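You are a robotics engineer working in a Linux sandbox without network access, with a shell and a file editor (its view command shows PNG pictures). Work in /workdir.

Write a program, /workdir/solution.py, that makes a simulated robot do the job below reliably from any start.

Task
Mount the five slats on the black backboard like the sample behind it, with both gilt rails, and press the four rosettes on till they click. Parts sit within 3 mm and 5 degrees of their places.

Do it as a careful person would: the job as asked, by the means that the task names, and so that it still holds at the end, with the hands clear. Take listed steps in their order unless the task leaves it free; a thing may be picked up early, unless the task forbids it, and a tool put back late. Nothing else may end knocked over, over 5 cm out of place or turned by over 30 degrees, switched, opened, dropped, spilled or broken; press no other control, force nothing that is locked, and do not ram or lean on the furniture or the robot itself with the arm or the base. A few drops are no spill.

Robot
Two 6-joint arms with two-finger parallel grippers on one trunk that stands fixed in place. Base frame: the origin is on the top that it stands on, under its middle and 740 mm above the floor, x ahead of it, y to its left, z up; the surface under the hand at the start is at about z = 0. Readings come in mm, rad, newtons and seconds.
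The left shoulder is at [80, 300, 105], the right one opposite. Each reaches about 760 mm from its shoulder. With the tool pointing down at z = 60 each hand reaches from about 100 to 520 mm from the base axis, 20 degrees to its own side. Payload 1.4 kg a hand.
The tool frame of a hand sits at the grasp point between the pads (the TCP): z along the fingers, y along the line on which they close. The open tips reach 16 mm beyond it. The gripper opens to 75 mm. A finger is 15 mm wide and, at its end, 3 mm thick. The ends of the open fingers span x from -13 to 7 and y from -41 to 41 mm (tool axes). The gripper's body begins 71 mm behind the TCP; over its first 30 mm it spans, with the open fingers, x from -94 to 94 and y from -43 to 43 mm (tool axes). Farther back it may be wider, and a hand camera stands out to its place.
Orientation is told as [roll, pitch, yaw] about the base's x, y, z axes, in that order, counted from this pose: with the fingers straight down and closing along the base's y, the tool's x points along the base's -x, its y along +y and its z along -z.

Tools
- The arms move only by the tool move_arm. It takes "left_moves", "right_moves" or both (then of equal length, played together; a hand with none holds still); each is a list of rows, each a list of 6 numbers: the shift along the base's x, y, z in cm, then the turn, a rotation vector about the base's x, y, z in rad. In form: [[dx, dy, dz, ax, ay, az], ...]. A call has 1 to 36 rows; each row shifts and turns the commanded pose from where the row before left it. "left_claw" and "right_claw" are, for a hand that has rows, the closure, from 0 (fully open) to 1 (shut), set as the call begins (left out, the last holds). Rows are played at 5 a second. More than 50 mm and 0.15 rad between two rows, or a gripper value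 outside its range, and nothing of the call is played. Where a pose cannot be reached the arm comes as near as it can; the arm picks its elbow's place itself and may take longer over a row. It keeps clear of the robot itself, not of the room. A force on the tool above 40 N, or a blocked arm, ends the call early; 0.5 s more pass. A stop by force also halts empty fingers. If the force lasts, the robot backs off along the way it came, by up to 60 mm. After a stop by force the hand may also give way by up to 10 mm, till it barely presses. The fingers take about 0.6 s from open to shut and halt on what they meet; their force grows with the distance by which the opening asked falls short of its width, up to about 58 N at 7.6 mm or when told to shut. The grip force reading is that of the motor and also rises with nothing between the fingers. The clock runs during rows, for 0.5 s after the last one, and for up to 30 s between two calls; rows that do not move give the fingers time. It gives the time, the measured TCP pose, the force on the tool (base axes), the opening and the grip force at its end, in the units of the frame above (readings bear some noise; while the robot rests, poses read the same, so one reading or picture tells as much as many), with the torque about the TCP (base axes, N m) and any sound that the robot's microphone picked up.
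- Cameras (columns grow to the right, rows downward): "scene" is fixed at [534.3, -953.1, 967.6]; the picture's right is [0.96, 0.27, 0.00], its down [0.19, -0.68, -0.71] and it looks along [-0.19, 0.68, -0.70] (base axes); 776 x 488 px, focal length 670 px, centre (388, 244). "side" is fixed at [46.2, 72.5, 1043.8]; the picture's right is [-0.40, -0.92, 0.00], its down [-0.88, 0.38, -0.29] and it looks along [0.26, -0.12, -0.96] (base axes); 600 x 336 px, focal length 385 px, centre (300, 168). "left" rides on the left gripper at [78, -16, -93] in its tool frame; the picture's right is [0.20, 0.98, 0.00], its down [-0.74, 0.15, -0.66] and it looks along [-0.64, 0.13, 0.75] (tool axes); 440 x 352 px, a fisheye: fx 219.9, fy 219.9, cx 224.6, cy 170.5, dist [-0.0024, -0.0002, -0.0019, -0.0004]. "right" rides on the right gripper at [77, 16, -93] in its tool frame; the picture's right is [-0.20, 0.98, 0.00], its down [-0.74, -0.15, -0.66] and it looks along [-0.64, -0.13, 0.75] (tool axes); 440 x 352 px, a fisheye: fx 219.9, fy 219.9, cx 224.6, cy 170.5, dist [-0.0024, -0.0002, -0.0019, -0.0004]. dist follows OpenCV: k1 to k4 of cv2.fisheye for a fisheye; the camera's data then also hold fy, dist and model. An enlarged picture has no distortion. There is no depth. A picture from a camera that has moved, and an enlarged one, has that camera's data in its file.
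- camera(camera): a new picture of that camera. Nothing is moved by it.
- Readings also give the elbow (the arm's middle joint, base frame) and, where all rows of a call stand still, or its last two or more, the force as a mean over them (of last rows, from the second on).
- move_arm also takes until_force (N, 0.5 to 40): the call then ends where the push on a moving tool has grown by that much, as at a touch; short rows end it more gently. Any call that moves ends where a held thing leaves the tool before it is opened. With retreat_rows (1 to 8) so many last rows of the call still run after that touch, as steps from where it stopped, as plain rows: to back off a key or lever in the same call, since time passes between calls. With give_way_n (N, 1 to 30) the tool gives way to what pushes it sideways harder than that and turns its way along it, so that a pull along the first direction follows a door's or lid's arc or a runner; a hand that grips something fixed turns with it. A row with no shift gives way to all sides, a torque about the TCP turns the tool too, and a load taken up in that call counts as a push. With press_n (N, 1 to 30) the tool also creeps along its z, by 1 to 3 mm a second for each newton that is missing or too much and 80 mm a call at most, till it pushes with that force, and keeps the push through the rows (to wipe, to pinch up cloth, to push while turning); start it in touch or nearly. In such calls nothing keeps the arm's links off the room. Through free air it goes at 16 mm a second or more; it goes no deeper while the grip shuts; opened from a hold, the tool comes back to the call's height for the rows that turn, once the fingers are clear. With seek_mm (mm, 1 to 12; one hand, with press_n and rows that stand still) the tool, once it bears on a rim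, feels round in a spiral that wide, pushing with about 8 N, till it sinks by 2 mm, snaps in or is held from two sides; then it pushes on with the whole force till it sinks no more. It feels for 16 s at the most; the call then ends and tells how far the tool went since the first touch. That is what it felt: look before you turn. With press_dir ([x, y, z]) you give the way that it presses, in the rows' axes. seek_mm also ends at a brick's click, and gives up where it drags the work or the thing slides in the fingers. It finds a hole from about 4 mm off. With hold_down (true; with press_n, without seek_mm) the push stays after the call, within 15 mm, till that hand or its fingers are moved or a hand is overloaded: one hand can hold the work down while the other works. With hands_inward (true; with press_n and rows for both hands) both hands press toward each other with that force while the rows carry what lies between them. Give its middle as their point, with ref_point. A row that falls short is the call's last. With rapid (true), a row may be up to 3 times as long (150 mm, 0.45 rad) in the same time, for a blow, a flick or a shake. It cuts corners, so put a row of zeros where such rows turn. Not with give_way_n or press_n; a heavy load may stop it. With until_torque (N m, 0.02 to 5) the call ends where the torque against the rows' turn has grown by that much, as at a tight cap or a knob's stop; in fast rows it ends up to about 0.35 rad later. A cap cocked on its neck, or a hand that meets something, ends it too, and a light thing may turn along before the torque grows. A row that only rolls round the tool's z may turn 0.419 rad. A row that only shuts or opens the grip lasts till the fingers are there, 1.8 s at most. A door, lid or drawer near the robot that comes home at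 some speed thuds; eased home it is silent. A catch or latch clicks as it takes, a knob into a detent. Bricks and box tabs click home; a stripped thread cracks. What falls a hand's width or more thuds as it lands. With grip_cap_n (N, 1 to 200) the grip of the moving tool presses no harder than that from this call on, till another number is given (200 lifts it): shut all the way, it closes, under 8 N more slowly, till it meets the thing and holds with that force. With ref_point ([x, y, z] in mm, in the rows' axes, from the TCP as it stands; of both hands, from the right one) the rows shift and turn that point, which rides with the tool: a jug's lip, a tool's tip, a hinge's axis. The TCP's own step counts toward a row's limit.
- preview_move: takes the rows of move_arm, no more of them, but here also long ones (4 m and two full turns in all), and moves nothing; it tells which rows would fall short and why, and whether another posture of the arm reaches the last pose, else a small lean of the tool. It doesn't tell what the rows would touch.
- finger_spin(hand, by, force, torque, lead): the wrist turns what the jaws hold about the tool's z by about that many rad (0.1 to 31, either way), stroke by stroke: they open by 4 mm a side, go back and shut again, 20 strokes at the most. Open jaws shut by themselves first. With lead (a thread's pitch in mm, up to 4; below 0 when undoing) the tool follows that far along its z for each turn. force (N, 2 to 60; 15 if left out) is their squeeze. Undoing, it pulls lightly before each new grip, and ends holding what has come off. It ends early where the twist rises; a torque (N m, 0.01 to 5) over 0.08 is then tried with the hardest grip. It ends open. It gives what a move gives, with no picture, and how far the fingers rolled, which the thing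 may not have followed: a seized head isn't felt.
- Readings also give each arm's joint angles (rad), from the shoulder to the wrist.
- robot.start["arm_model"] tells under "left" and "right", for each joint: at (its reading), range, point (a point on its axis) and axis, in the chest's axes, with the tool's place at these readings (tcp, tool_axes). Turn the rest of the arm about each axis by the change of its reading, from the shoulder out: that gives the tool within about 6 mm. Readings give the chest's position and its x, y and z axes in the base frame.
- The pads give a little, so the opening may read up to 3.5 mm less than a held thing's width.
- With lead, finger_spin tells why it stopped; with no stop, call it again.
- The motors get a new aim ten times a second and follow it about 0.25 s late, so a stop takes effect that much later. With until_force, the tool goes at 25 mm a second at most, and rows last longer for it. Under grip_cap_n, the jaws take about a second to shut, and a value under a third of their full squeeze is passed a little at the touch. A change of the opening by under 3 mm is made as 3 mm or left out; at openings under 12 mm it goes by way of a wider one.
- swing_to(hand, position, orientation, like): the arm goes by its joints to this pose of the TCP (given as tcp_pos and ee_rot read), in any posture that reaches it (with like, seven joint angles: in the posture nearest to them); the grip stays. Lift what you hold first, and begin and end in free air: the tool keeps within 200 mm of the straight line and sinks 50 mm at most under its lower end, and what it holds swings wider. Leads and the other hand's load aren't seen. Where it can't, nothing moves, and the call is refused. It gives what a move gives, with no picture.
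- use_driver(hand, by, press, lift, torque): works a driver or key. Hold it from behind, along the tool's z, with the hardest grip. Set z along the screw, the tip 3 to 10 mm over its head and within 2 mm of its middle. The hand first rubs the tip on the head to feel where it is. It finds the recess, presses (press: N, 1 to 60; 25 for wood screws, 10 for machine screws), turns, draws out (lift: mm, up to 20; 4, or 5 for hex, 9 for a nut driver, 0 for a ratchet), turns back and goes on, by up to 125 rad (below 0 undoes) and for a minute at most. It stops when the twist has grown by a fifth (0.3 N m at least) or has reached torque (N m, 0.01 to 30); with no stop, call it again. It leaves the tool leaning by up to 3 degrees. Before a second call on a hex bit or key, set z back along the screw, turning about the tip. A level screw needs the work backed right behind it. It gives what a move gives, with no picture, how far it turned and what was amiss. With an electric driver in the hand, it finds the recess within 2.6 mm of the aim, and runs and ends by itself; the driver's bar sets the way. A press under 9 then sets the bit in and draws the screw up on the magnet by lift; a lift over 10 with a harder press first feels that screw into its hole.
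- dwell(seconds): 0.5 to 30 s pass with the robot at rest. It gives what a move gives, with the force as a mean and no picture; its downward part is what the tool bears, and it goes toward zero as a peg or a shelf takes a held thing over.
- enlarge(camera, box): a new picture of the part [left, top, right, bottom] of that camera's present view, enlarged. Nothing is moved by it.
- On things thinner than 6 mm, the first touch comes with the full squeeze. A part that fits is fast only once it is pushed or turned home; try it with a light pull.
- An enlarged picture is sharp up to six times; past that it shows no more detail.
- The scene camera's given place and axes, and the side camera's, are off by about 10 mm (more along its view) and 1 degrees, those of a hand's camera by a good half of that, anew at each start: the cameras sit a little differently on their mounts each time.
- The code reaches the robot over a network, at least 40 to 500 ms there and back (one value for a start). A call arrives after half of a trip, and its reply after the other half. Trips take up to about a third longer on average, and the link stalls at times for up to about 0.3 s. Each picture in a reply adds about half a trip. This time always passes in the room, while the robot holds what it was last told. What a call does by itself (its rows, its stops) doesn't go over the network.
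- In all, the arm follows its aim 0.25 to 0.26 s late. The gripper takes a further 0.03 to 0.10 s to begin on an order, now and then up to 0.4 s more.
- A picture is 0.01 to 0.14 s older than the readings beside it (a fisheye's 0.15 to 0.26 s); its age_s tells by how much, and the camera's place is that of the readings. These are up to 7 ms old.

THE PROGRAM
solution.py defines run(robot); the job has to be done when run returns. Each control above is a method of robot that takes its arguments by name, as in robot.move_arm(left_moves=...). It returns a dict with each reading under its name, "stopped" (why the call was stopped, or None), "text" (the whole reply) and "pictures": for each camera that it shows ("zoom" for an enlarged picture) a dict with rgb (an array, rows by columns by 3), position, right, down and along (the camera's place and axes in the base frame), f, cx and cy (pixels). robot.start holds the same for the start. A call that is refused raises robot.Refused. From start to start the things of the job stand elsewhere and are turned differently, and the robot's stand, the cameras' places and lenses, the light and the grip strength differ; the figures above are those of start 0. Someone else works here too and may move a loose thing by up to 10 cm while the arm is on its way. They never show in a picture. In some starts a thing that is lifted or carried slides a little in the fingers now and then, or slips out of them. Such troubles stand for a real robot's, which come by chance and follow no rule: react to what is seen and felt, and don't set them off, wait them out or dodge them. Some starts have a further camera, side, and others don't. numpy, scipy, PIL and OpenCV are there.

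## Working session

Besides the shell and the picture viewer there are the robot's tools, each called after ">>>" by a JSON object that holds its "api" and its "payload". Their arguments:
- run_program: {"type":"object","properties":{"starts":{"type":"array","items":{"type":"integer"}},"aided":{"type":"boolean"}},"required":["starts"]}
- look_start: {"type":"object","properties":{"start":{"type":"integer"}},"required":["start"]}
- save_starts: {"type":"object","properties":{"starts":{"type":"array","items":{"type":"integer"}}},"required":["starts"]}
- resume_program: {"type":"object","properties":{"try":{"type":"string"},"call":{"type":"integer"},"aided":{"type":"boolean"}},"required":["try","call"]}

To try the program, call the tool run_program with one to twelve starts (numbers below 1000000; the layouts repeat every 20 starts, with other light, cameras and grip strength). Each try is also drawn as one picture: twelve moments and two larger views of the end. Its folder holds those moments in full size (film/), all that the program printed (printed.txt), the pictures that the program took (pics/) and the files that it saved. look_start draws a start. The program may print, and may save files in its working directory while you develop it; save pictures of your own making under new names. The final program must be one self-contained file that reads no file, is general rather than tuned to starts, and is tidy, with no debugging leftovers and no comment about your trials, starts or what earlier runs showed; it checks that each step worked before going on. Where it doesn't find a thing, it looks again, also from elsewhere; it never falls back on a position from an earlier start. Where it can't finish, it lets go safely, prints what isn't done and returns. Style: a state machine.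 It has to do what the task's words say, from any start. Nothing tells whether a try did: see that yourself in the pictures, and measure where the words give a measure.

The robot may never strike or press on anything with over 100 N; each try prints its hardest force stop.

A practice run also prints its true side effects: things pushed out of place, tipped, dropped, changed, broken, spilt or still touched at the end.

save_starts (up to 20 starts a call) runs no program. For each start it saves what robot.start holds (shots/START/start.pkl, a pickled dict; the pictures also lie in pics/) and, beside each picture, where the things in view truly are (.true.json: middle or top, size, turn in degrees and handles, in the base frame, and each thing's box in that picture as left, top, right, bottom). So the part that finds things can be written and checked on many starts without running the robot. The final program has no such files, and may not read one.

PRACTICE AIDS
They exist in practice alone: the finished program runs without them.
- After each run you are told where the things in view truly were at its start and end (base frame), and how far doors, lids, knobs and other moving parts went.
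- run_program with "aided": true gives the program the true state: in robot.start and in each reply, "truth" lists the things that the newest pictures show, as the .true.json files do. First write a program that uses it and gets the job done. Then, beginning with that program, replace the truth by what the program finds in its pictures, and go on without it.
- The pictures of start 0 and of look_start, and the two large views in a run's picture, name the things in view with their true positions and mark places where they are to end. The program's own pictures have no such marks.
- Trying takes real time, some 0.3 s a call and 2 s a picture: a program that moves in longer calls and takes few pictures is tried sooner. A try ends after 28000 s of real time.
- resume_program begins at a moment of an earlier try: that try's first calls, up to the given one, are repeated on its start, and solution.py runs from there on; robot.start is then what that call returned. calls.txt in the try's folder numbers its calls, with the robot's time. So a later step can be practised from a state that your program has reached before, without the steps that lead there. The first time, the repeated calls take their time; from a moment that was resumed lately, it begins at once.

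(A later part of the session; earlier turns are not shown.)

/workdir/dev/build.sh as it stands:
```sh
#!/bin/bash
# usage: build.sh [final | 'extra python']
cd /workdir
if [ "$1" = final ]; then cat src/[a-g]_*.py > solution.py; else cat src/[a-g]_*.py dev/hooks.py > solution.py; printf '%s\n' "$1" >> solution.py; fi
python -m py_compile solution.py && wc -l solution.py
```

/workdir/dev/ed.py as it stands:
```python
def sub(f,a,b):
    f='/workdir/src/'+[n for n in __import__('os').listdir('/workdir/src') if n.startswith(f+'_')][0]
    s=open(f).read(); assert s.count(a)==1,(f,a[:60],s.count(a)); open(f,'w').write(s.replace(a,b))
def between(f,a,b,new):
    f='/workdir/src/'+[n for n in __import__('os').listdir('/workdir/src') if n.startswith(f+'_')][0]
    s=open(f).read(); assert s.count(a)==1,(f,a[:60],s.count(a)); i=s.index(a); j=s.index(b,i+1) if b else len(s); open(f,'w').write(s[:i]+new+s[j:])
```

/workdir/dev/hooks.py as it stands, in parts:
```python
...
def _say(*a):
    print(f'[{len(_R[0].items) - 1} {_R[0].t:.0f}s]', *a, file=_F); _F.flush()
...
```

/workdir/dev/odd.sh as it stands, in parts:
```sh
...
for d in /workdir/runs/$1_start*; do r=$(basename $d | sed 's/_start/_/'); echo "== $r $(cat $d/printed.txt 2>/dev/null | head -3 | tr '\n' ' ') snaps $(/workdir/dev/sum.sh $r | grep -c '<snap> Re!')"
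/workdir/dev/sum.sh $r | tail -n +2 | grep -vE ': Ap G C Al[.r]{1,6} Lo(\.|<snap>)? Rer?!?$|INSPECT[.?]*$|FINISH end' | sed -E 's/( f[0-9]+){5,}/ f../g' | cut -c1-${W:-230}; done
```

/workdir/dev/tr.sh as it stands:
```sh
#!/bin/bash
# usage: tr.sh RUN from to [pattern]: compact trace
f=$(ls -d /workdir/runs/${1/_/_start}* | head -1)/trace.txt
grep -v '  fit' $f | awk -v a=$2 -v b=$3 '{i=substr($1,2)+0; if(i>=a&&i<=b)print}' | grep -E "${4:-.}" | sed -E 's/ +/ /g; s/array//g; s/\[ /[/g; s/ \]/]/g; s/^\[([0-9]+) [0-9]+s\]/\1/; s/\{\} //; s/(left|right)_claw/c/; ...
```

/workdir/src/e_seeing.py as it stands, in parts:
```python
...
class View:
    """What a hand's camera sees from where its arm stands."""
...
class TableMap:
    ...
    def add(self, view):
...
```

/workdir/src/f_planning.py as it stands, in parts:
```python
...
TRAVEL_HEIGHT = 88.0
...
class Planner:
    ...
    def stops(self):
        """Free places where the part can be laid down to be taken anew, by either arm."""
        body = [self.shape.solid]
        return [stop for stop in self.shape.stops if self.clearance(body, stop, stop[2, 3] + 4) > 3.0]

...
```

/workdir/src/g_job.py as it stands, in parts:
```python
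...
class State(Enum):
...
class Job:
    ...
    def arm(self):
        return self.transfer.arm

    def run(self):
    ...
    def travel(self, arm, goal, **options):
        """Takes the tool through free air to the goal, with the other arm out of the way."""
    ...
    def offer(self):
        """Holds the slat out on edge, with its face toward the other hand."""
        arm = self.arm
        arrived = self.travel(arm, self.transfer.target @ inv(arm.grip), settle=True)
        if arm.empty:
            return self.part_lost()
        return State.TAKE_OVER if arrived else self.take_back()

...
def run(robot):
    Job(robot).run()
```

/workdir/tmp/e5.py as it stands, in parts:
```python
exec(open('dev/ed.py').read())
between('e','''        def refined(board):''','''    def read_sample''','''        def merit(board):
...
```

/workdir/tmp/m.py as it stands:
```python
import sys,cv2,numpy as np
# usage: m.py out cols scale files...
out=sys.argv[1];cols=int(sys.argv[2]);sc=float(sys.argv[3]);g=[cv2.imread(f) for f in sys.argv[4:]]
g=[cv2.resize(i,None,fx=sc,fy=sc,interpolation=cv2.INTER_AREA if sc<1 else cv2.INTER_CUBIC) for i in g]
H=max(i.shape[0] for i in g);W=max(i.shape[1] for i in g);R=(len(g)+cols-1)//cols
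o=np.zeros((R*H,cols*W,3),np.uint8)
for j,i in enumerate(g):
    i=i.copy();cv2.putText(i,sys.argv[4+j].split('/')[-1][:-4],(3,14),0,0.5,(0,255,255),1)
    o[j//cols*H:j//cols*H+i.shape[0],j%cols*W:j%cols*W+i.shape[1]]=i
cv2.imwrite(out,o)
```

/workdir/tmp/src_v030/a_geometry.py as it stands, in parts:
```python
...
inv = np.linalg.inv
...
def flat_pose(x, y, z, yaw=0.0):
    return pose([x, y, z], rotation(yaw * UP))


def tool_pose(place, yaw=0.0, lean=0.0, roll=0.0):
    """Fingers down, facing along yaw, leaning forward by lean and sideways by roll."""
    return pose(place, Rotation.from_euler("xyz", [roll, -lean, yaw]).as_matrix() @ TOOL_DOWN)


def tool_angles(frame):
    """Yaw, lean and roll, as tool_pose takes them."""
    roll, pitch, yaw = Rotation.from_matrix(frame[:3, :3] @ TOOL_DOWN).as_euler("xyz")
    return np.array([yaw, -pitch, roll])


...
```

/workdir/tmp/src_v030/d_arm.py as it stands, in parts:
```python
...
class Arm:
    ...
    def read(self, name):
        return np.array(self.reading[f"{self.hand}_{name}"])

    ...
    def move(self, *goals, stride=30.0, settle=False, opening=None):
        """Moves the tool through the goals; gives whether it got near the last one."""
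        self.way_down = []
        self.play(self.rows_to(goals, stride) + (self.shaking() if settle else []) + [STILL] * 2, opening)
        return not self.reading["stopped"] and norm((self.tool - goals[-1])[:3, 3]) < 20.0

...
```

```bash
cd /workdir && W=190 dev/tr.sh 031_1378 0 60 | grep -v "fit " | cut -c1-190
```

```text
1 mv l 3 {'c': 0.0} [300.0, 498.0, 106.0] w 74.9 F [1.1, 0.5, 0.3] 
2 mv r 3 {'c': 0.0} [514.0, -211.8, 101.2] w 74.9 F [-2.2, -0.3, -0.9] 
2 CHOOSE 
2 SEARCH blue slat
4 find blue slat None likeness=25
4 find blue slat FACE DOWN [0. 228. 0. 0. 0. 0.] likeness=63
4 CHOOSE blue slat
4 plan blue slat ('left', 'pick', ([72.1, 228. , 18.1]), ([0., 10., 0.]), 'to', ([-18.6, -91.9, 160. , -90. , 0. , 0.]), ([10., -0., -90.]), False, 1.1)
4 APPROACH blue slat
5 mv r 8 [435.1, -214.3, 94.8] w 74.9 F [4.6, 0.7, 1.3] 
6 mv r 12 [301.7, -323.1, 108.0] w 74.9 F [2.5, 0.3, 0.9] 
7 mv l 35 {'c': 0.3} [366.9, 314.8, 48.9] w 51.1 F [0.4, -0.0, 0.0] 
8 measure blue slat FACE DOWN [-41.3 223.6 0.1 0.0 0.0 1.0] d [-41.3 -4.3 0.1 0.0 0.0 1.0] sup [52, 40, 89, 61]
8 note blue slat loose
8 CHOOSE blue slat
8 plan blue slat ('left', 'pick', ([30.7, 224.9, 18.3]), ([1.0, 9.9, 0.0]), 'to', ([-18.6, -91.9, 160. , -90. , 0. , 0.]), ([10., -0., -90.]), False, 1.1)
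8 APPROACH blue slat
9 mv l 6 [366.6, 314.5, 83.0] w 51.1 F [-1.0, 0.0, -2.0] 
10 mv l 27 {'c': 0.3} [326.1, 311.9, 49.4] w 51.1 F [0.1, -0.3, 0.1] 
11 measure blue slat FACE DOWN [-42.0 223.8 0.7 0.0 0.0 1.2] d [-0.6 0.2 0.5 0.0 -0. 0.1] sup [92, 62]
11 note blue slat loose
11 GRASP blue slat
12 mv l 25 [329.2, 312.1, 16.5] w 51.1 F [0.4, -0.1, -0.1] 
13 measure blue slat FACE DOWN [-41.8 223.5 0.5 0.0 -0.0 1.1] d [0.1 -0.2 -0.2 0.0 -0.0 -0.0] sup [92, 64, 92, 64]
14 mv l 3 {'c': 1.0} [329.2, 311.9, 16.5] w 38.8 F [-0.5, 0.2, -0.1] 
14 OFFER blue slat
15 mv l 7 [324.8, 311.8, 85.1] w 38.8 F [-0.7, 0.1, -1.6] 
16 mv l 36 [354.5, 14.3, 159.7] w 38.8 F None 
17 mv l 10 [354.9, 15.0, 159.2] w 38.8 F [0.6, 0.2, -0.8] 
17 TAKE_OVER blue slat
17 plan blue slat ('right', 'pick', ([-8.2, -98.8, 160.3]), ([-9.4, -0.1, 90.1]), 'to', ([0., -27., 20., 0., 0., 0.]), ([0., 10., 0.]), False, 3.9)
18 mv r 36 {'c': 0.0} [287.5, -42.7, 158.6] w 74.9 F None 
19 mv r 11 {'c': 0.0} [289.4, -44.2, 159.6] w 74.9 F [-0.0, 0.4, -0.2] 
20 measure blue slat [-15.4 -77.9 158.7 90.6 0.5 -0.0] d [2.1 -1.6 -2.8 0.4 -0.6 -0.4] sup [88]
21 mv r 28 [299.0, 0.0, 158.5] w 74.9 F [-0.1, 0.0, -0.1] 
22 measure blue slat [-15.8 -78.2 159.1 90.7 0.4 -0.2] d [-0.4 0.3 0.3 0.0 -0.1 0.1] sup [81]
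23 mv r 3 {'c': 1.0} [298.9, 0.0, 158.7] w 39.2 F [0.0, 0.2, 0.5] 
24 mv l 3 {'c': 0.0} [354.6, 15.1, 159.1] w 74.9 F [0.8, -0.2, -1.7] 
25 mv l 7 [345.9, 63.1, 159.0] w 74.9 F [2.1, -0.6, -1.1] 
25 CARRY blue slat
26 mv l 25 [299.5, 496.5, 107.8] w 74.9 F [0.3, -0.8, 0.0] 
27 mv r 36 [306.7, 62.7, 70.6] w 39.2 F None 
28 mv r 10 [307.2, 62.2, 70.8] w 39.2 F [0.1, -0.2, 0.2] 
28 ALIGN blue slat
29 measure blue slat [-3.5 -27.0 49.6 0.2 0.2 -0.1] d [0.1 -0.0 0.0 0.4 0.1 0.0] sup [84]
29 register True 90 [1.2 -0.6 1.0] [0.2 -0.0 0.]
29 misses [-2.3 -0.5 19.7 -2.3 -0.7 19.5]
30 mv r 21 [308.1, 62.1, 48.8] w 39.2 F [2.0, 2.7, 0.0] 
31 measure blue slat [-2.1 -27.4 28.0 -0.3 0.3 -0.1] d [0.0 -0.0 0.0 0.1 -0. -0.0] sup [87]
31 register True 85 [0.7 -0.9 0.4] [0.1 0.0 0.0]
31 misses [-1.4 -1.2 -2.1 -1.4 -1.4 -2.8]
31 LOWER blue slat
32 mv r 24 [309.9, 63.3, 41.9] w 39.2 F [-1.9, -3.0, 0.3] 
32 RELEASE blue slat
33 mv r 3 {'c': 0.3} [310.4, 64.6, 43.2] w 48.3 F [-1.6, -2.5, -0.8] 
34 mv r 7 [308.8, 62.8, 65.0] w 48.3 F [0.4, 0.0, -1.3] 
35 register True 86 [1.2 -0.7 0.6] [0.2 0.0 0.0]
35 measure blue slat [0.2 -26.4 19.5 -0.0 -0.1 0.3] d [0.2 0.6 -0.4 -0.0 -0.1 0.3] sup [93]
35 note blue slat loose
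35 CHOOSE blue slat
35 plan blue slat ('left', 'pick', ([11.2 , -26.3, 38.1]), ([0.3 , 0.1 , -0.0]), 'to', ([0., 54., 20., 0., 0., 0.]), ([0., -0., 0.]), True, 3.2)
35 APPROACH blue slat
36 mv r 6 [308.4, 63.0, 96.3] w 48.3 F [-1.6, -3.1, -1.9] 
37 mv r 21 [296.4, -324.1, 105.3] w 48.3 F [-0.9, 0.8, -0.3] 
38 mv l 36 {'c': 0.3} [310.8, 64.8, 68.4] w 51.1 F None 
39 mv l 9 {'c': 0.3} [310.4, 64.2, 66.4] w 51.1 F [-1.4, 0.5, -0.4] 
40 register True 90 [0.6 -0. 1.0] [0.1 -0.0 0.0]
40 measure blue slat [0.1 -26.5 19.7 -0.0 -0.0 0.2] d [-0.1 -0.1 0.1 -0.0 0.0 -0.0] sup [94]
40 note blue slat loose
40 GRASP blue slat
41 mv l 25 [308.6, 61.3, 39.6] w 51.1 F [0.8, -0.8, -0.2] 
42 measure blue slat [-0.8 -27.0 18.4 -0.0 -0.0 0.1] d [-0.9 -0.5 -1.3 -0.0 0.0 -0.1] sup [93, 93]
43 mv l 3 {'c': 1.0} [308.6, 61.4, 39.7] w 39.2 F [-1.1, 0.8, -0.2] 
43 CARRY blue slat
44 mv l 7 [308.0, 61.5, 85.4] w 39.2 F [-0.0, 0.2, -2.0] 
45 mv l 27 [310.0, 141.8, 92.2] w 39.2 F [-0.4, 0.4, -0.7] 
45 ALIGN blue slat
46 measure blue slat [0.9 54.0 72.3 -1.2 -0.4 -0.2] d [-0.0 -0.1 0.1 -0.8 0.2 -0.0] sup [90]
46 register True 84 [-0.4 -0.2 1.5] [-0.0 -0.0 0.0]
46 misses [0.4 -0.0 39.4 0.4 -0.2 40.2]
47 mv l 23 [310.0, 141.1, 51.3] w 39.2 F [-0.0, -0.0, -0.5] 
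48 measure blue slat [1.1 53.8 31.7 -0.0 0.1 0.2] d [-0.0 -0. 0.0 0.0 0.1 0.1] sup [87]
48 register True 77 [-0.4 -0.1 1.0] [-0.0 0.1 -0.0]
48 misses [0.6 -0.5 -1. 0.6 -0.0 -1.4]
49 mv l 20 [309.4, 140.8, 51.9] w 39.2 F [0.6, -0.2, -0.3] 
50 measure blue slat [0.1 53.5 32.5 -0. -0.1 -0.0] d [0.0 0.0 -0.0 -0.1 -0.0 0.0] sup [84]
50 register True 79 [-0.1 0.0 0.7] [-0.0 0.1 0.0]
50 misses [-0.1 -0.5 -0.5 -0.1 -0.4 -0.6]
50 LOWER blue slat
51 mv l 26 [309.6, 141.8, 39.1] w 39.2 F [0.0, 0.1, -0.0] 
52 measure blue slat [0.5 54.1 19.9 -0.2 -0.1 -0.0] d [0.0 -0.0 0.0 -0. -0.0 -0.0] sup [91]
52 register True 78 [-0.0 0.7 0.7] [-0.0 0.0 0.1]
52 misses [0.4 0.7 0.6 0.4 0.8 0.7]
52 RELEASE blue slat
53 mv l 3 {'c': 0.3} [309.8, 142.1, 39.1] w 47.9 F [1.1, -0.6, -0.0] 
54 mv l 7 [309.6, 142.2, 65.0] w 47.9 F [0.4, 0.2, -0.7] 
55 register True 80 [0.5 0.3 1.2] [-0.1 -0.0 0.2]
55 measure blue slat [0.5 54.8 20.1 -0.0 -0.0 -0.0] d [0.5 0.8 0.1 -0.0 -0.0 -0.0] sup [93]
55 note blue slat SEATED
```

View /workdir/runs/031_start1378/film.png

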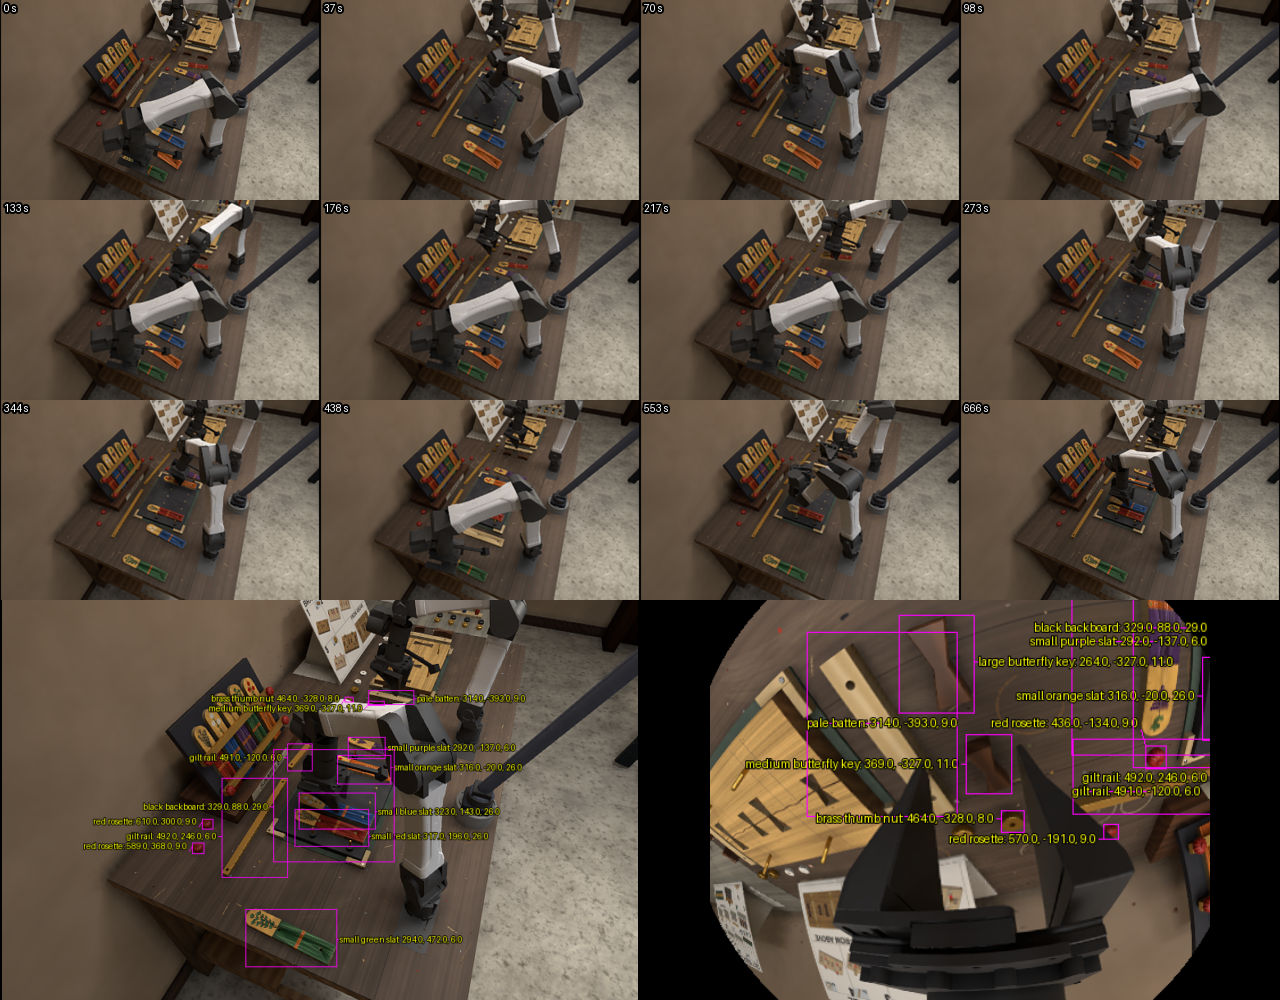

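```bash
cd /workdir && cat > dev/flip.py <<'E'
_Slat, _FD = Slat, FaceDownSlat
class _Up(_FD):
    def __init__(s, c):
        super().__init__(c); p = _Slat(c); s.patches, s.robe = p.patches, p.robe; s.lookalikes = [np.eye(4)]
    def ways_up(s): return [s]
class _Down(_Slat):
    def __init__(s, c):
        super().__init__(c); p = _FD(c); s.patches, s.robe = p.patches, p.robe
        s.stops = [flat_pose(x, y, 0, a) for x, y, a in ((-20, 230, .1), (-20, -230, -.1), (30, 300, 3.0), (30, -310, 3.3), (0, -385, 0.2))] + _Slat.stops[:_LANES]
    def ways_up(s): return [s]
_flipped = set(); _choose, _take, _rel = Job.choose, Job.take_over, Job.release
def _c(self):
    for k, p in enumerate(self.scene.parts[:5]):
        if k in _FLIP and p not in _flipped and all(q.seat is not None for q in self.scene.parts[:k]):
            _flipped.add(p); p.shape = _Up(p.shape.colour)
    return _choose(self)
def _t(self):
    global Slat
    if isinstance(self.part.shape, _Up): Slat = _Down
    try: return _take(self)
    finally: Slat = _Slat
def _r(self):
    r = _rel(self)
    if isinstance(self.part.shape, _Down):
        _say('FLIPPED'); self.part.shape = _Slat(self.part.shape.colour); self.part.tries = 0; return State.SEARCH
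    return r
Job.choose, Job.take_over, Job.release = _c, _t, _r
_FLIP = (1, 2, 4); _LANES = 8
def _STOP(job, name, nxt): return name == 'release' and all(p.seat is not None for p in job.scene.parts[:5])
E
dev/build.sh "$(cat dev/flip.py)"; cat dev/sum.sh | sed -n 5,50p
```

```text
2071 solution.py
import sys,re
out=[];cur=''
for l in open(sys.argv[1]):
    m=re.match(r'\[(\d+) (\d+)s\] (.*)',l.rstrip())
    if not m: out.append(l.rstrip()); continue
    i,t,s=m.groups(); s=re.sub(r'\s+',' ',s.replace('array','')).strip()
    w=s.split(' ')[0]
    if w=='CHOOSE':
        out.append(cur);cur=f'{i}'
    elif w=='plan':
        n=re.findall(r'-?\d+\.?\d*',s)
        name=s.split(' ')[1]
        cur+=f' {name} NONE' if 'None' in s else f" {name} {'L' if 'left' in s else 'R'}({float(n[0]):.0f},{float(n[1]):.0f} y{float(n[3]):.0f} l{float(n[4]):.0f})->({float(n[6]):.0f},{float(n[7]):.0f} y{float(n[12]):.0f}){'' if 'True' in s else '~'} c{n[-1]}:"
    elif w.isupper(): cur+=' '+{'APPROACH':'Ap','GRASP':'G','CARRY':'C','ALIGN':'Al','LOWER':'Lo','PRESS':'Pr','RELEASE':'Re'}.get(w,w)
    elif w=='note': cur+='!' if 'SEATED' in s else ''
    elif w=='find': cur+=' f'+s.split('=')[-1]
    elif w=='measure' and 'None' in s: cur+='?'
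    elif w=='register' and 'False' in s: cur+='r'
    elif w=='board' and 'False' in s: cur+=' B?'
    elif w=='sample': cur+=' '+s[7:].replace("'",'')
    elif w=='misses': cur+='.'
    elif w=='mv':
        h=re.findall(r'heard: ([a-z, ]+)',s)
        if h: cur+='<'+h[0].strip()+'>'
        if re.search('stopped|reach|short',s) and 'sank' not in s: cur+='{'+s[s.rfind(']')+1:][:90]+'}' if 'first touch' not in s else '{'+s[s.find('first touch')+12:][:110]+'}'
    elif w=='Traceback': out.append(s)
out.append(cur+f' end {t}s');print('\n'.join(o for o in out if o))
P
```

>>> {"api": "run_program", "payload": {"starts": [1417,1420,1446]}}

```text
start 1417: the program ran to its end; ended at 2117 s after 646 calls; force stops 0; side effects: none; picture: runs/032_start1417/film.png
truly, at the start (base frame, mm): small red slat middle [231.0, -394.0, 6.0], turned -70.0 degrees; small blue slat middle [196.0, 143.0, 6.0], turned -88.0 degrees; small purple slat middle [308.0, -286.0, 6.0], turned -85.0 degrees; small green slat middle [232.0, 307.0, 6.0], turned -86.0 degrees; small orange slat middle [284.0, 206.0, 6.0], turned -92.0 degrees; gilt rail middle [429.0, 104.0, 6.0], turned -88.0 degrees; gilt rail middle [449.0, -257.0, 6.0], turned -86.0 degrees; red rosette middle [477.0, 79.0, 9.0], turned -27.0 degrees; red rosette middle [484.0, 199.0, 9.0], turned 80.0 degrees; red rosette middle [532.0, -265.0, 9.0], turned -66.0 degrees; red rosette middle [588.0, -286.0, 9.0], turned 97.0 degrees; brass thumb nut middle [414.0, -478.0, 8.0], turned 90.0 degrees; medium butterfly key middle [319.0, -477.0, 11.0], turned -86.0 degrees; brass thumb nut middle [414.0, -541.0, 8.0], turned 90.0 degrees; large butterfly key middle [214.0, -477.0, 11.0], turned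 -95.0 degrees; black backboard middle [279.0, -62.0, 29.0], turned -90.0 degrees
truly, at the end (base frame, mm): small red slat middle [267.0, 46.0, 26.0], turned -90.0 degrees; small blue slat middle [273.0, -8.0, 26.0], turned -90.0 degrees; small purple slat middle [315.0, -280.0, 6.0], turned -86.0 degrees; small green slat middle [273.0, -116.0, 26.0], turned -90.0 degrees; small orange slat middle [267.0, -170.0, 26.0], turned -90.0 degrees; gilt rail middle [429.0, 104.0, 6.0], turned -88.0 degrees; gilt rail middle [449.0, -257.0, 6.0], turned -86.0 degrees; red rosette middle [477.0, 79.0, 9.0], turned -27.0 degrees; red rosette middle [484.0, 199.0, 9.0], turned 80.0 degrees; red rosette middle [532.0, -265.0, 9.0], turned -66.0 degrees; red rosette middle [588.0, -286.0, 9.0], turned 97.0 degrees; large butterfly key middle [214.0, -477.0, 11.0], turned -95.0 degrees; medium butterfly key middle [319.0, -477.0, 11.0], turned -86.0 degrees; pale batten middle [264.0, -543.0, 9.0], turned -89.0 degrees; brass thumb nut middle [414.0, -478.0, 8.0], turned 90.0 degrees; brass thumb nut middle [414.0, -541.0, 8.0], turned 90.0 degrees
Not done: one purple slat is not mounted.
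Not done: one gilt rail is not mounted.
Not done: one gilt rail is not mounted.
Not done: one rosette is not mounted.
Not done: one rosette is not mounted.
Not done: one rosette is not mounted.
Not done: one rosette is not mounted.

start 1420: the program ran to its end; ended at 2046 s after 630 calls; force stops 1, the hardest at 40 N; side effects: none; picture: runs/032_start1420/film.png
truly, at the start (base frame, mm): small red slat middle [317.0, -336.0, 6.0], turned -104.0 degrees; small blue slat middle [337.0, 212.0, 6.0], turned -89.0 degrees; small purple slat middle [267.0, -232.0, 6.0], turned -91.0 degrees; small green slat middle [233.0, 364.0, 6.0], turned -82.0 degrees; small orange slat middle [333.0, 279.0, 6.0], turned -88.0 degrees; gilt rail middle [501.0, 207.0, 6.0], turned -90.0 degrees; gilt rail middle [487.0, -235.0, 6.0], turned -89.0 degrees; red rosette middle [458.0, 292.0, 9.0], turned 106.0 degrees; red rosette middle [567.0, 257.0, 9.0], turned 118.0 degrees; red rosette middle [600.0, -219.0, 9.0], turned 73.0 degrees; red rosette middle [537.0, -351.0, 9.0], turned 88.0 degrees; medium butterfly key middle [369.0, -427.0, 11.0], turned -86.0 degrees; brass thumb nut middle [464.0, -428.0, 8.0], turned 90.0 degrees; large butterfly key middle [264.0, -427.0, 11.0], turned -95.0 degrees; brass thumb nut middle [464.0, -491.0, 8.0], turned 90.0 degrees; pale batten middle [314.0, -493.0, 9.0], turned -89.0 degrees
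truly, at the end (base frame, mm): small red slat middle [317.0, 96.0, 26.0], turned -90.0 degrees; small blue slat middle [323.0, 41.0, 26.0], turned -90.0 degrees; small purple slat middle [302.0, -215.0, 6.0], turned -92.0 degrees; small green slat middle [323.0, -66.0, 26.0], turned -90.0 degrees; small orange slat middle [317.0, -120.0, 26.0], turned -90.0 degrees; gilt rail middle [501.0, 207.0, 6.0], turned -90.0 degrees; gilt rail middle [487.0, -235.0, 6.0], turned -89.0 degrees; red rosette middle [458.0, 292.0, 9.0], turned 106.0 degrees; red rosette middle [567.0, 257.0, 9.0], turned 118.0 degrees; red rosette middle [600.0, -219.0, 9.0], turned 73.0 degrees; red rosette middle [537.0, -351.0, 9.0], turned 88.0 degrees; large butterfly key middle [269.0, -434.0, 11.0], turned -99.0 degrees; medium butterfly key middle [370.0, -430.0, 11.0], turned -89.0 degrees; pale batten middle [314.0, -493.0, 9.0], turned -89.0 degrees; brass thumb nut middle [464.0, -428.0, 8.0], turned 90.0 degrees; brass thumb nut middle [464.0, -491.0, 8.0], turned 90.0 degrees
Not done: one purple slat is not mounted.
Not done: one gilt rail is not mounted.
Not done: one gilt rail is not mounted.
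Not done: one rosette is not mounted.
Not done: one rosette is not mounted.
Not done: one rosette is not mounted.
Not done: one rosette is not mounted.

start 1446: the program ran to its end; ended at 2252 s after 641 calls; force stops 0; side effects: none; picture: runs/032_start1446/film.png
truly, at the start (base frame, mm): small red slat middle [283.0, -384.0, 6.0], turned -90.0 degrees; small blue slat middle [290.0, 159.0, 6.0], turned -92.0 degrees; small purple slat middle [270.0, -286.0, 6.0], turned -86.0 degrees; small green slat middle [310.0, 317.0, 6.0], turned -89.0 degrees; small orange slat middle [320.0, 246.0, 6.0], turned -90.0 degrees; gilt rail middle [475.0, 158.0, 6.0], turned -88.0 degrees; gilt rail middle [486.0, -230.0, 6.0], turned -88.0 degrees; red rosette middle [553.0, 195.0, 9.0], turned 36.0 degrees; red rosette middle [552.0, 258.0, 9.0], turned -27.0 degrees; red rosette middle [576.0, -274.0, 9.0], turned 80.0 degrees; red rosette middle [441.0, -293.0, 9.0], turned 111.0 degrees; medium butterfly key middle [369.0, -477.0, 11.0], turned -86.0 degrees; brass thumb nut middle [464.0, -478.0, 8.0], turned 90.0 degrees; large butterfly key middle [264.0, -477.0, 11.0], turned -95.0 degrees; black backboard middle [329.0, -62.0, 29.0], turned -90.0 degrees; brass thumb nut middle [464.0, -541.0, 8.0], turned 90.0 degrees
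truly, at the end (base frame, mm): small red slat middle [317.0, 46.0, 26.0], turned -90.0 degrees; small blue slat middle [323.0, -8.0, 26.0], turned -90.0 degrees; small purple slat middle [270.0, -277.0, 6.0], turned -84.0 degrees; small green slat middle [322.0, -116.0, 26.0], turned -90.0 degrees; small orange slat middle [317.0, -170.0, 26.0], turned -90.0 degrees; gilt rail middle [475.0, 158.0, 6.0], turned -88.0 degrees; gilt rail middle [486.0, -230.0, 6.0], turned -88.0 degrees; red rosette middle [553.0, 195.0, 9.0], turned 36.0 degrees; red rosette middle [552.0, 258.0, 9.0], turned -27.0 degrees; red rosette middle [576.0, -274.0, 9.0], turned 80.0 degrees; red rosette middle [441.0, -293.0, 9.0], turned 111.0 degrees; large butterfly key middle [264.0, -477.0, 11.0], turned -95.0 degrees; medium butterfly key middle [369.0, -477.0, 11.0], turned -86.0 degrees; pale batten middle [314.0, -543.0, 9.0], turned -89.0 degrees; brass thumb nut middle [464.0, -478.0, 8.0], turned 90.0 degrees; brass thumb nut middle [464.0, -541.0, 8.0], turned 90.0 degrees
Not done: one purple slat is not mounted.
Not done: one gilt rail is not mounted.
Not done: one gilt rail is not mounted.
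Not done: one rosette is not mounted.
Not done: one rosette is not mounted.
Not done: one rosette is not mounted.
Not done: one rosette is not mounted.
```

```bash
cd /workdir && for r in 1417 1420 1446; do echo == $r; dev/sum.sh 032_$r | tail -n +2 | sed -E 's/( f[0-9]+){5,}/ f../g' | cut -c1-240 | awk '!(/purple/ && n++>3)'; done
```

```text
== 1417
58 red R(-32,-340 y18 l20)->(0,108 y0) c2.3: Ap G C{ w 39.0 F None right hand out of reach, approached as far as the arm can: row 7 (row 7: th}{ w 39.0 F None right hand out of reach, approached as far as the arm can: row 1 (row 1: th}{ w 3
76 red R(-44,-346 y20 l-1)->(0,108 y0) c3.2: Ap G C Al..... Lo. Re!
101 orange L(84,270 y0 l10)->(37,56 y10)~ c1.1: Ap G OFFER TAKE_OVER orange R(47,49 y0 l-0)->(0,-81 y0)~ c3.3: C Al.. Lo Re FLIPPED SEARCH f32 f62
130 orange R(80,-81 y-0 l10)->(78,68 y-10)~ c5.3: Ap
133 orange R(71,-80 y0 l10)->(37,68 y-10)~ c1.1: Ap G OFFER TAKE_OVER orange L(46,74 y10 l-0)->(0,27 y0)~ c1.7: C Al.. Lo Re
160 orange R(9,27 y0 l20)->(0,-108 y0) c2.2: Ap G C Al... Lo. Re!
180 blue L(-6,207 y0 l10)->(31,56 y10)~ c3.3: Ap G OFFER TAKE_OVER blue R(42,49 y0 l-0)->(0,-27 y0)~ c2.4: C Al.. Lo Re FLIPPED SEARCH f25 f66
209 blue R(69,-27 y0 l10)->(31,68 y-10)~ c1.3: Ap G OFFER TAKE_OVER blue L(41,75 y10 l-0)->(0,27 y0)~ c1.5: C Al.. Lo Re
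236 blue R(12,26 y0 l0)->(0,54 y0) c3.2: Ap G C Al.. Lo. Re!
254 green L(13,372 y6 l20)->(0,-54 y0) c12.4: Ap?? SEARCH f37 f25 f78 f25
262 green L(-62,299 y12 l20)->(0,-54 y0) c6.0: Ap G C Al.. Lo. Re!
278 purple R(99,-223 y6 l10)->(27,68 y-10)~ c1.4: Ap G OFFER TAKE_OVER purple L(36,77 y9 l-0)->(-20,230 y6)~ c1.1:? C Al... Lo Re
311 purple R(106,-219 y6 l0)->(27,68 y0)~ c3.0: Ap G OFFER TAKE_OVER purple L(36,75 y0 l0)->(-20,230 y6)~ c1.4:? C Al.. Lo Re
333 purple R(123,-217 y6 l10)->(27,68 y-10)~ c3.0: Ap G OFFER TAKE_OVER purple L(38,76 y-0 l0)->(-20,230 y6)~ c1.6:? C Al.r. Lo Re
355 purple R(101,-219 y6 l20)->(27,68 y-20)~ c6.0: Ap G OFFER TAKE_OVER purple L(39,77 y-1 l0)->(-20,230 y6)~ c1.9:? C Al.. Lo Re
644 FINISH end 2117s
== 1420
58 red R(7,-320 y-12 l20)->(0,108 y0) c2.3: Ap G C Al.. Lo. Re!
74 orange L(87,291 y0 l10)->(-28,15 y10)~ c1.3: Ap G OFFER TAKE_OVER orange R(-18,7 y0 l0)->(0,-81 y0)~ c1.1: C Al.. Lo Re FLIPPED SEARCH f32 f71
103 orange R(81,-81 y-0 l20)->(13,27 y-20)~ c9.5: Ap
106 orange R(73,-81 y0 l-0)->(-28,27 y0)~ c4.4: Ap G OFFER TAKE_OVER orange L(-19,33 y-0 l-0)->(0,27 y0)~ c2.6: C Al.. Lo Re
133 orange R(8,27 y-0 l20)->(0,-108 y0) c2.2: Ap G C Al... Lo. Re!
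153 blue L(84,225 y0 l10)->(-34,15 y10)~ c1.5: Ap G OFFER TAKE_OVER blue R(-24,7 y-0 l0)->(0,-385 y11)~ c0.3: C Alr.r.r.r.r.?r. Lo{ w 39.1 F None stopped in row 11 (right hand): the force on the tool passed its limit at 4} Rer FLIPPED SEARC
198 blue R(111,-383 y6 l-0)->(-34,27 y0)~ c3.2: Ap G OFFER{ w 39.1 F None right hand out of reach, approached as far as the arm can: row 8 (row 8: jo} C Alr.r. Lo Rer
216 blue R(86,-373 y11 l14)->(-34,27 y-20)~ c4.5: Ap G OFFER TAKE_OVER blue L(-22,34 y-0 l0)->(-128,-40 y-90)~ c2.7: C Al.. Lo Re
245 blue L(-128,-52 y-90 l0)->(0,54 y0) c3.4: Ap G C Al.. Lo. Re!
263 green L(-48,379 y6 l10)->(0,-54 y0) c10.2: Ap G C Al..... Lo. Re!
287 purple R(34,-219 y0 l-0)->(-38,27 y0)~ c3.1: Ap G OFFER TAKE_OVER purple L(-29,36 y0 l0)->(-20,230 y6)~ c1.8:? C Al.. Lo Re
312 purple R(11,-220 y-1 l20)->(-38,27 y-20)~ c4.4: Ap G OFFER TAKE_OVER purple L(-26,35 y-0 l-0)->(-20,230 y6)~ c2.6:? C Al.. Lo Re
334 purple R(19,-220 y-2 l10)->(-38,27 y-10)~ c4.5: Ap G OFFER TAKE_OVER purple L(-28,35 y-0 l-0)->(-20,230 y6)~ c2.1:? C Al.. Lo Re
356 purple R(39,-222 y-2 l20)->(-38,27 y-20)~ c5.8: Ap G OFFER TAKE_OVER purple L(-27,34 y-0 l-0)->(-20,230 y6)~ c3.3:? C Al.. Lo Re
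628 FINISH end 2046s
== 1446
58 red R(-29,-324 y0 l20)->(0,108 y0) c2.2: Ap G C Al... Lo. Re!
76 orange L(95,309 y0 l10)->(-9,62 y10)~ c2.1: Ap G OFFER TAKE_OVER orange R(1,54 y0 l0)->(0,-81 y0)~ c2.2: C Al.. Lo Re FLIPPED SEARCH f31 f75
105 orange R(71,-81 y0 l-0)->(-9,74 y0)~ c1.6: Ap G OFFER TAKE_OVER orange L(-2,80 y10 l-0)->(0,27 y0)~ c3.8: C Al.. Lo Re
134 orange R(7,26 y-0 l20)->(0,-108 y0) c2.2: Ap G C Al..... Lo. Re!
158 blue L(59,222 y0 l10)->(-15,62 y10)~ c2.3: Ap G OFFER TAKE_OVER blue R(-6,55 y0 l-0)->(0,-27 y0)~ c4.9: C Al.. Lo Re FLIPPED SEARCH f25 f81
187 blue R(71,-27 y0 l-0)->(-15,74 y0)~ c1.4: Ap G OFFER TAKE_OVER blue L(-5,81 y-0 l-0)->(-128,40 y-90)~ c3.5: C Al.. Lo Re
214 blue L(-128,30 y-90 l-0)->(0,54 y0) c3.5: Ap G C Al.... Lo. Re!
235 green L(-5,381 y0 l20)->(0,-54 y0) c6.0: Ap G C Al..... Lo. Re!
259 purple R(17,-220 y6 l-0)->(-19,74 y0)~ c1.3: Ap G OFFER TAKE_OVER purple L(-8,80 y-0 l-0)->(-20,230 y6)~ c4.0:? C Al.. Lo Re
282 purple R(37,-221 y4 l-0)->(-19,74 y0)~ c2.5: Ap G OFFER TAKE_OVER purple L(-8,80 y-0 l0)->(-20,230 y6)~ c3.5:? C Al.. Lo Re
304 purple R(33,-220 y4 l10)->(-19,74 y-10)~ c4.4: Ap G OFFER TAKE_OVER purple L(-10,81 y-0 l-0)->(-20,230 y6)~ c4.2:? C Al.. Lo Re
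326 purple R(15,-220 y4 l10)->(-19,74 y-10)~ c5.4: Ap G OFFER TAKE_OVER purple L(-8,82 y-0 l-0)->(-20,230 y6)~ c3.6:? C Al.... Lo Re
639 FINISH end 2252s
```

```bash
cd /workdir && for r in 1417 1420 1446; do grep -A22 "TAKE_OVER" runs/032_start$r/trace.txt | grep -E "measure" | awk '{print}' | sed -E 's/ +/ /g; s/\[-?[0-9. -]+\] d/d/' | cut -c1-120 | head -9; done; python - <<'E'
import glob,re,subprocess
fs=[]
for r,idx in (('1417',(1,3,4)),('1420',(0,1,3))):
    L=open(f'/workdir/runs/032_start{r}/trace.txt').read().split('\n')
    t=[i for i,l in enumerate(L) if 'TAKE_OVER' in l]
    for k in idx:
        l=[x for x in L[t[k]:] if 'measure' in x][0];n=int(re.match(r'\[(\d+)',l).group(1))
        fs.append(sorted(glob.glob(f'/workdir/runs/032_start{r}/ov/{n:03d}_*.jpg'))[0])
subprocess.run(['python','/workdir/tmp/m.py','/workdir/tmp/o.png','3','0.55']+fs)
E
```

```text
[114 334s] measure orange slat d [ 1.7 0.91 -3.72 0.05 0.05 -0.74] sup [86, 86]
[116 341s] measure orange slat d [-0.33 0.49 -0.33 0.01 -0.22 -0.01] sup [64, 64]
[145 432s] measure orange slat d [-1.18 -1.31 -3.31 -1.09 -0.1 -1.22] sup [84, 83]
[147 439s] measure orange slat d [-0.08 -0.13 -0.3 -0.03 -0.24 -0.11] sup [89]
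[154 461s] measure orange slat d [ 0.01 -0.28 0.09 0.14 -0.19 0.22] sup [91]
[193 582s] measure blue slat d [ 3.2 0.87 -4.29 -0.72 -0.69 -0.64] sup [85, 85]
[195 588s] measure blue slat d [-1.17 0.24 -0.5 0. -0.06 -0.14] sup [73, 73]
[202 610s] measure blue slat d [ 0.05 -0.12 -0.04 -0.05 0.05 0.03] sup [80, 50]
[221 669s] measure blue slat d [-1.28 -0.53 -4.33 -0.92 -1.3 -0.65] sup [83, 83]
[87 264s] measure orange slat d [ 0.72 -1.36 -0.28 -1.79 1.11 -0.42] sup [84]
[89 271s] measure orange slat d [-0.69 0.37 -0.17 -0.01 -0.04 -0.05] sup [75, 74]
[96 292s] measure orange slat d [ 0.21 -0.01 -1.09 0.2 -0.66 -0.03] sup [69, 51, 70, 66]
[118 361s] measure orange slat d [ 0.25 -3.16 -2.28 -0.65 0.04 -0.73] sup [83]
[120 367s] measure orange slat d [-0.14 -0.37 0.52 -0.01 0. 0.04] sup [78, 78]
[127 390s] measure orange slat d [-0.26 -0.2 0.69 -0.15 0.46 -0.15] sup [93]
[166 510s] measure blue slat d [ 0. -2.95 -0.8 -3.28 0.34 -0.97] sup [81]
[168 517s] measure blue slat d [ 0.05 0.75 0.24 -0.02 0.03 0.03] sup [66, 66]
[175 539s] measure blue slat d [ 0.77 -0.2 -1.48 1.05 -0.6 0.31] sup [69, 55, 71, 47]
[89 297s] measure orange slat d [-1.27 0.26 -1.52 -0.23 1.03 -0.21] sup [81]
[91 304s] measure orange slat d [-0.59 -0.1 0.04 0.01 -0.07 -0.22] sup [72, 71]
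[98 328s] measure orange slat d [ 0.3 0.24 -0.03 0.08 0.02 -0.1 ] sup [74, 70, 75, 50]
[117 392s] measure orange slat d [ 3.2 -2.43 -1.61 -0.84 0.49 -0.11] sup [86, 87]
[119 400s] measure orange slat d [-1.15 -0.2 -0.72 -0.05 0.02 -0.19] sup [76, 76]
[121 405s] measure orange slat d [ 0.87 -0.15 0.73 -0.01 -0. -0.04] sup [78, 78]
[171 572s] measure blue slat d [-2.13 0.73 -1.19 -0.09 0.08 0.25] sup [82]
[173 580s] measure blue slat d [-0.94 -0.31 -0.25 0. 0. -0.21] sup [62, 63]
[180 603s] measure blue slat d [ 0.79 0.19 -0.19 -0.22 0.21 -0. ] sup [76, 76]
```

View /workdir/tmp/o.png

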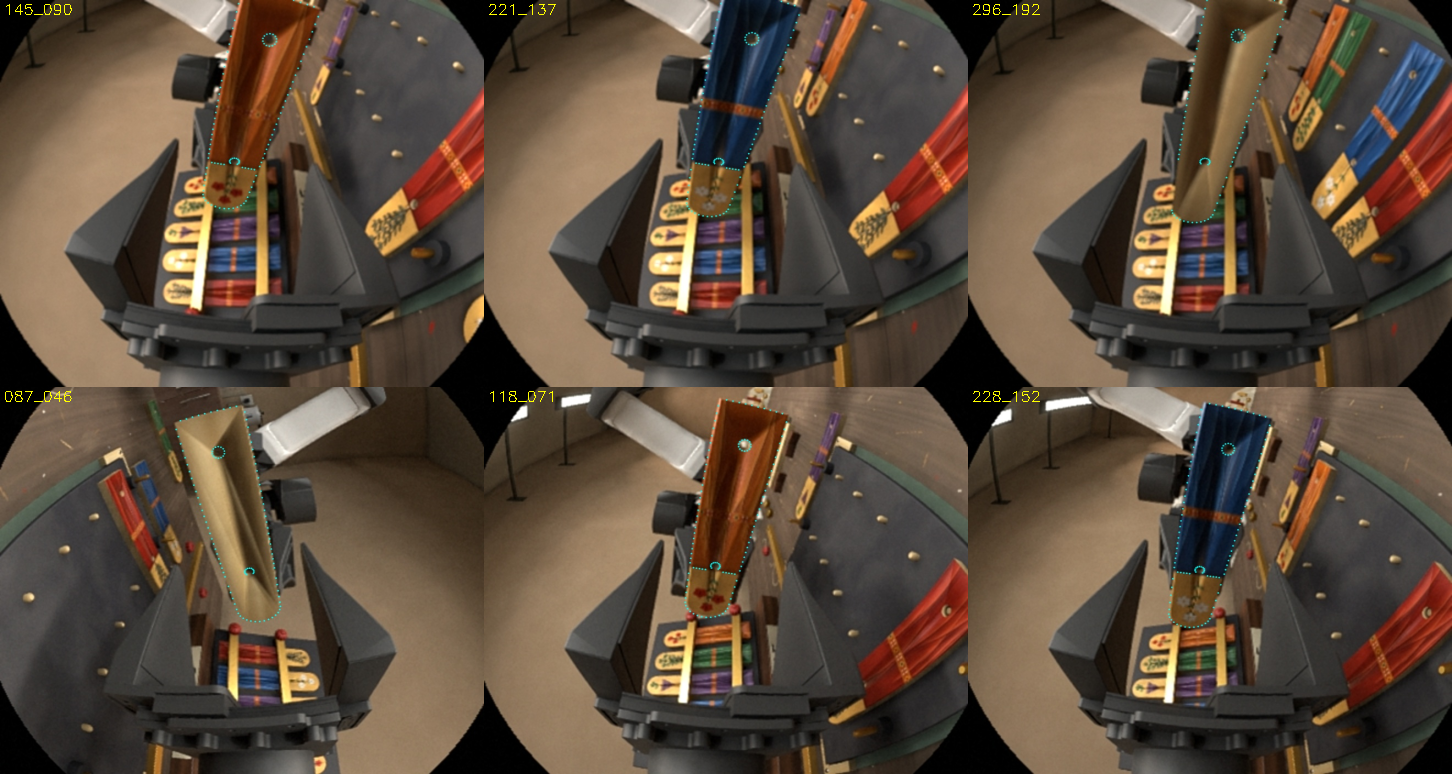

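```bash
cd /workdir && grep -h "out of reach" runs/030_start*/trace.txt runs/029_start*/trace.txt runs/032_start*/trace.txt | cut -c1-420 | sed -E 's/ +/ /g' | head -12; W=150 dev/tr.sh 032_1417 58 76 'mv|plan|CARRY|measure' | cut -c1-150
```

```text
[68 214s] mv r 36 {} [222.7, -316.3, 85.8] w 39.1 F None right hand out of reach, approached as far as the arm can: row 7 (row 7: the arm would meet the robot's body; short by 17.0 mm and 0.017 rad)
[69 215s] mv r 9 {} [222.7, -316.2, 85.7] w 39.1 F None right hand out of reach, approached as far as the arm can: row 2 (row 2: the arm would meet the robot's body; short by 4.0 mm and 0.017 rad)
[70 216s] mv r 36 {} [222.7, -316.2, 85.7] w 39.1 F None right hand out of reach, approached as far as the arm can: row 2 (row 2: the arm would meet the robot's body; short by 8.0 mm and 0.0 rad)
[167 514s] mv l 7 {} [258.5, 309.0, 32.7] w 39.2 F None left hand out of reach, approached as far as the arm can: row 2 (row 2: the arm would meet the robot's body; short by 8.0 mm and 0.0 rad)
[47 145s] mv r 36 {} [353.8, -7.7, 89.0] w 75.1 F None right hand out of reach, approached as far as the arm can: row 19 (row 19: joint 4 at its end (1 is at the shoulder); short by 7.0 mm and 0.017 rad)
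[65 190s] mv r 36 {} [222.2, -317.2, 84.4] w 39.0 F None right hand out of reach, approached as far as the arm can: row 7 (row 7: the arm would meet the robot's body; short by 27.0 mm and 0.017 rad)
[66 191s] mv r 8 {} [222.3, -317.1, 84.4] w 39.0 F None right hand out of reach, approached as far as the arm can: row 1 (row 1: the arm would meet the robot's body; short by 4.0 mm and 0.017 rad)
[67 192s] mv r 36 {} [222.2, -317.1, 84.4] w 39.0 F None right hand out of reach, approached as far as the arm can: row 2 (row 2: the arm would meet the robot's body; short by 8.0 mm and 0.0 rad)
[207 619s] mv r 36 {} [400.6, -312.4, 98.4] w 39.1 F None right hand out of reach, approached as far as the arm can: row 8 (row 8: joint 4 at its end (1 is at the shoulder); short by 20.0 mm and 0.087 rad) | stops so far: 1, the hardest at 40 N
58 mv r 10 [248.5, -469.7, 102.7] w 75.0 F [-0.3, 0.6, -0.2] 
58 plan red slat ('right', 'pick', ([-32.0, -339.7, 17.4]), ([18., 20., 0.]), 'to', ([0., 108., 20., 0., 0., 0.]), ([0., 20., 0.]), True, 2.3)
59 mv r 33 {'c': 0.3} [214.3, -401.4, 45.6] w 51.0 F [-0.1, -0.2, -0.2] 
60 measure red slat [-36.0 -339.6 -0.2 -0.0 0.3 19.6] d [3.5 1.3 -0.2 -0.0 0.3 1.6] sup [100]
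61 mv r 25 [222.2, -397.0, 17.4] w 51.0 F [-0.5, 0.7, 2.3] 
62 measure red slat [-36.5 -340.1 0.3 -0.0 0.5 19.5] d [-0.7 -0.3 0.6 -0.0 0.1 -0.1] sup [90]
63 mv r 3 {'c': 1.0} [222.9, -397.1, 17.5] w 39.0 F [0.5, -0.3, 2.3] 
63 CARRY red slat
64 mv r 7 [215.3, -398.5, 81.8] w 39.0 F [-0.0, 0.0, -2.1] 
65 mv r 36 [222.2, -317.2, 84.4] w 39.0 F None right hand out of reach, approached as far as the arm can: row 7 (row 7: the arm would meet the robot's
66 mv r 8 [222.3, -317.1, 84.4] w 39.0 F None right hand out of reach, approached as far as the arm can: row 1 (row 1: the arm would meet the robot's 
67 mv r 36 [222.2, -317.1, 84.4] w 39.0 F None right hand out of reach, approached as far as the arm can: row 2 (row 2: the arm would meet the robot's
68 mv r 5 [222.2, -317.1, 84.4] w 39.0 F [0.2, -0.7, -0.0] 
68 CARRY red slat
69 mv r 28 [215.9, -398.4, 47.4] w 39.0 F [-0.3, 0.1, -0.4] 
70 measure red slat [-43.6 -341.6 30.0 -0.4 0.5 19.6] d [-0.3 0.0 0.0 -0.1 0.2 0.0] sup [92]
71 mv r 22 [219.7, -396.4, 25.3] w 39.0 F [0.0, -0.6, -0.2] 
72 measure red slat [-38.8 -339.8 8.2 -0.2 0.5 19.2] d [0.0 -0.0 -0.0 -0.1 -0.0 0.0] sup [91]
73 mv r 24 [222.8, -399.1, 17.7] w 39.0 F [0.9, -1.1, 0.4] 
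74 mv r 3 {'c': 0.3} [222.7, -399.3, 17.7] w 48.0 F [0.7, -0.2, -0.1] 
75 mv r 8 [215.7, -400.8, 44.1] w 48.0 F [-0.2, 1.0, -1.6] 
76 measure red slat [-33.8 -342.0 3.2 -0.0 0.5 19.9] d [1.9 -2.6 2.9 -0.0 0.0 0.4] sup [99, 99]
76 plan red slat ('right', 'pick', ([-44.0, -345.6, 21.8]), ([19.9, -0.5, -0.0]), 'to', ([0., 108., 20., 0., 0., 0.]), ([0., -0., 0.]), True, 3.2)
```

```bash
cd /workdir && python - <<'E'
exec(open('dev/ed.py').read())
sub('g','''        arm = self.arm
        arrived = self.travel(arm, self.transfer.target @ inv(arm.grip), settle=True)
''','''        arm = self.arm
        goal = self.transfer.target @ inv(arm.grip)
        upright = tool_pose([*goal[:2, 3], TRAVEL_HEIGHT], 0.0, tool_angles(arm.tool)[1])
        arrived = self.travel(arm, upright) and arm.move(goal, settle=True)
''')
s=open('dev/flip.py').read()
s=s.replace(", (0, -385, 0.2))",")")
s=s.replace("_FLIP = (1, 2, 4); _LANES = 8","""_FLIP = (0, 3, 4); _LANES = 8
_hp = View.has_paint
View.has_paint = lambda s, part, f: isinstance(part.shape, _Down) or _hp(s, part, f)""")
s=s.replace("return name == 'release' and all","return (job.part and job.part.tries > 6) or name == 'release' and all")
open('dev/flip.py','w').write(s)
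E
dev/build.sh "$(cat dev/flip.py)"
```

```text
2075 solution.py
```

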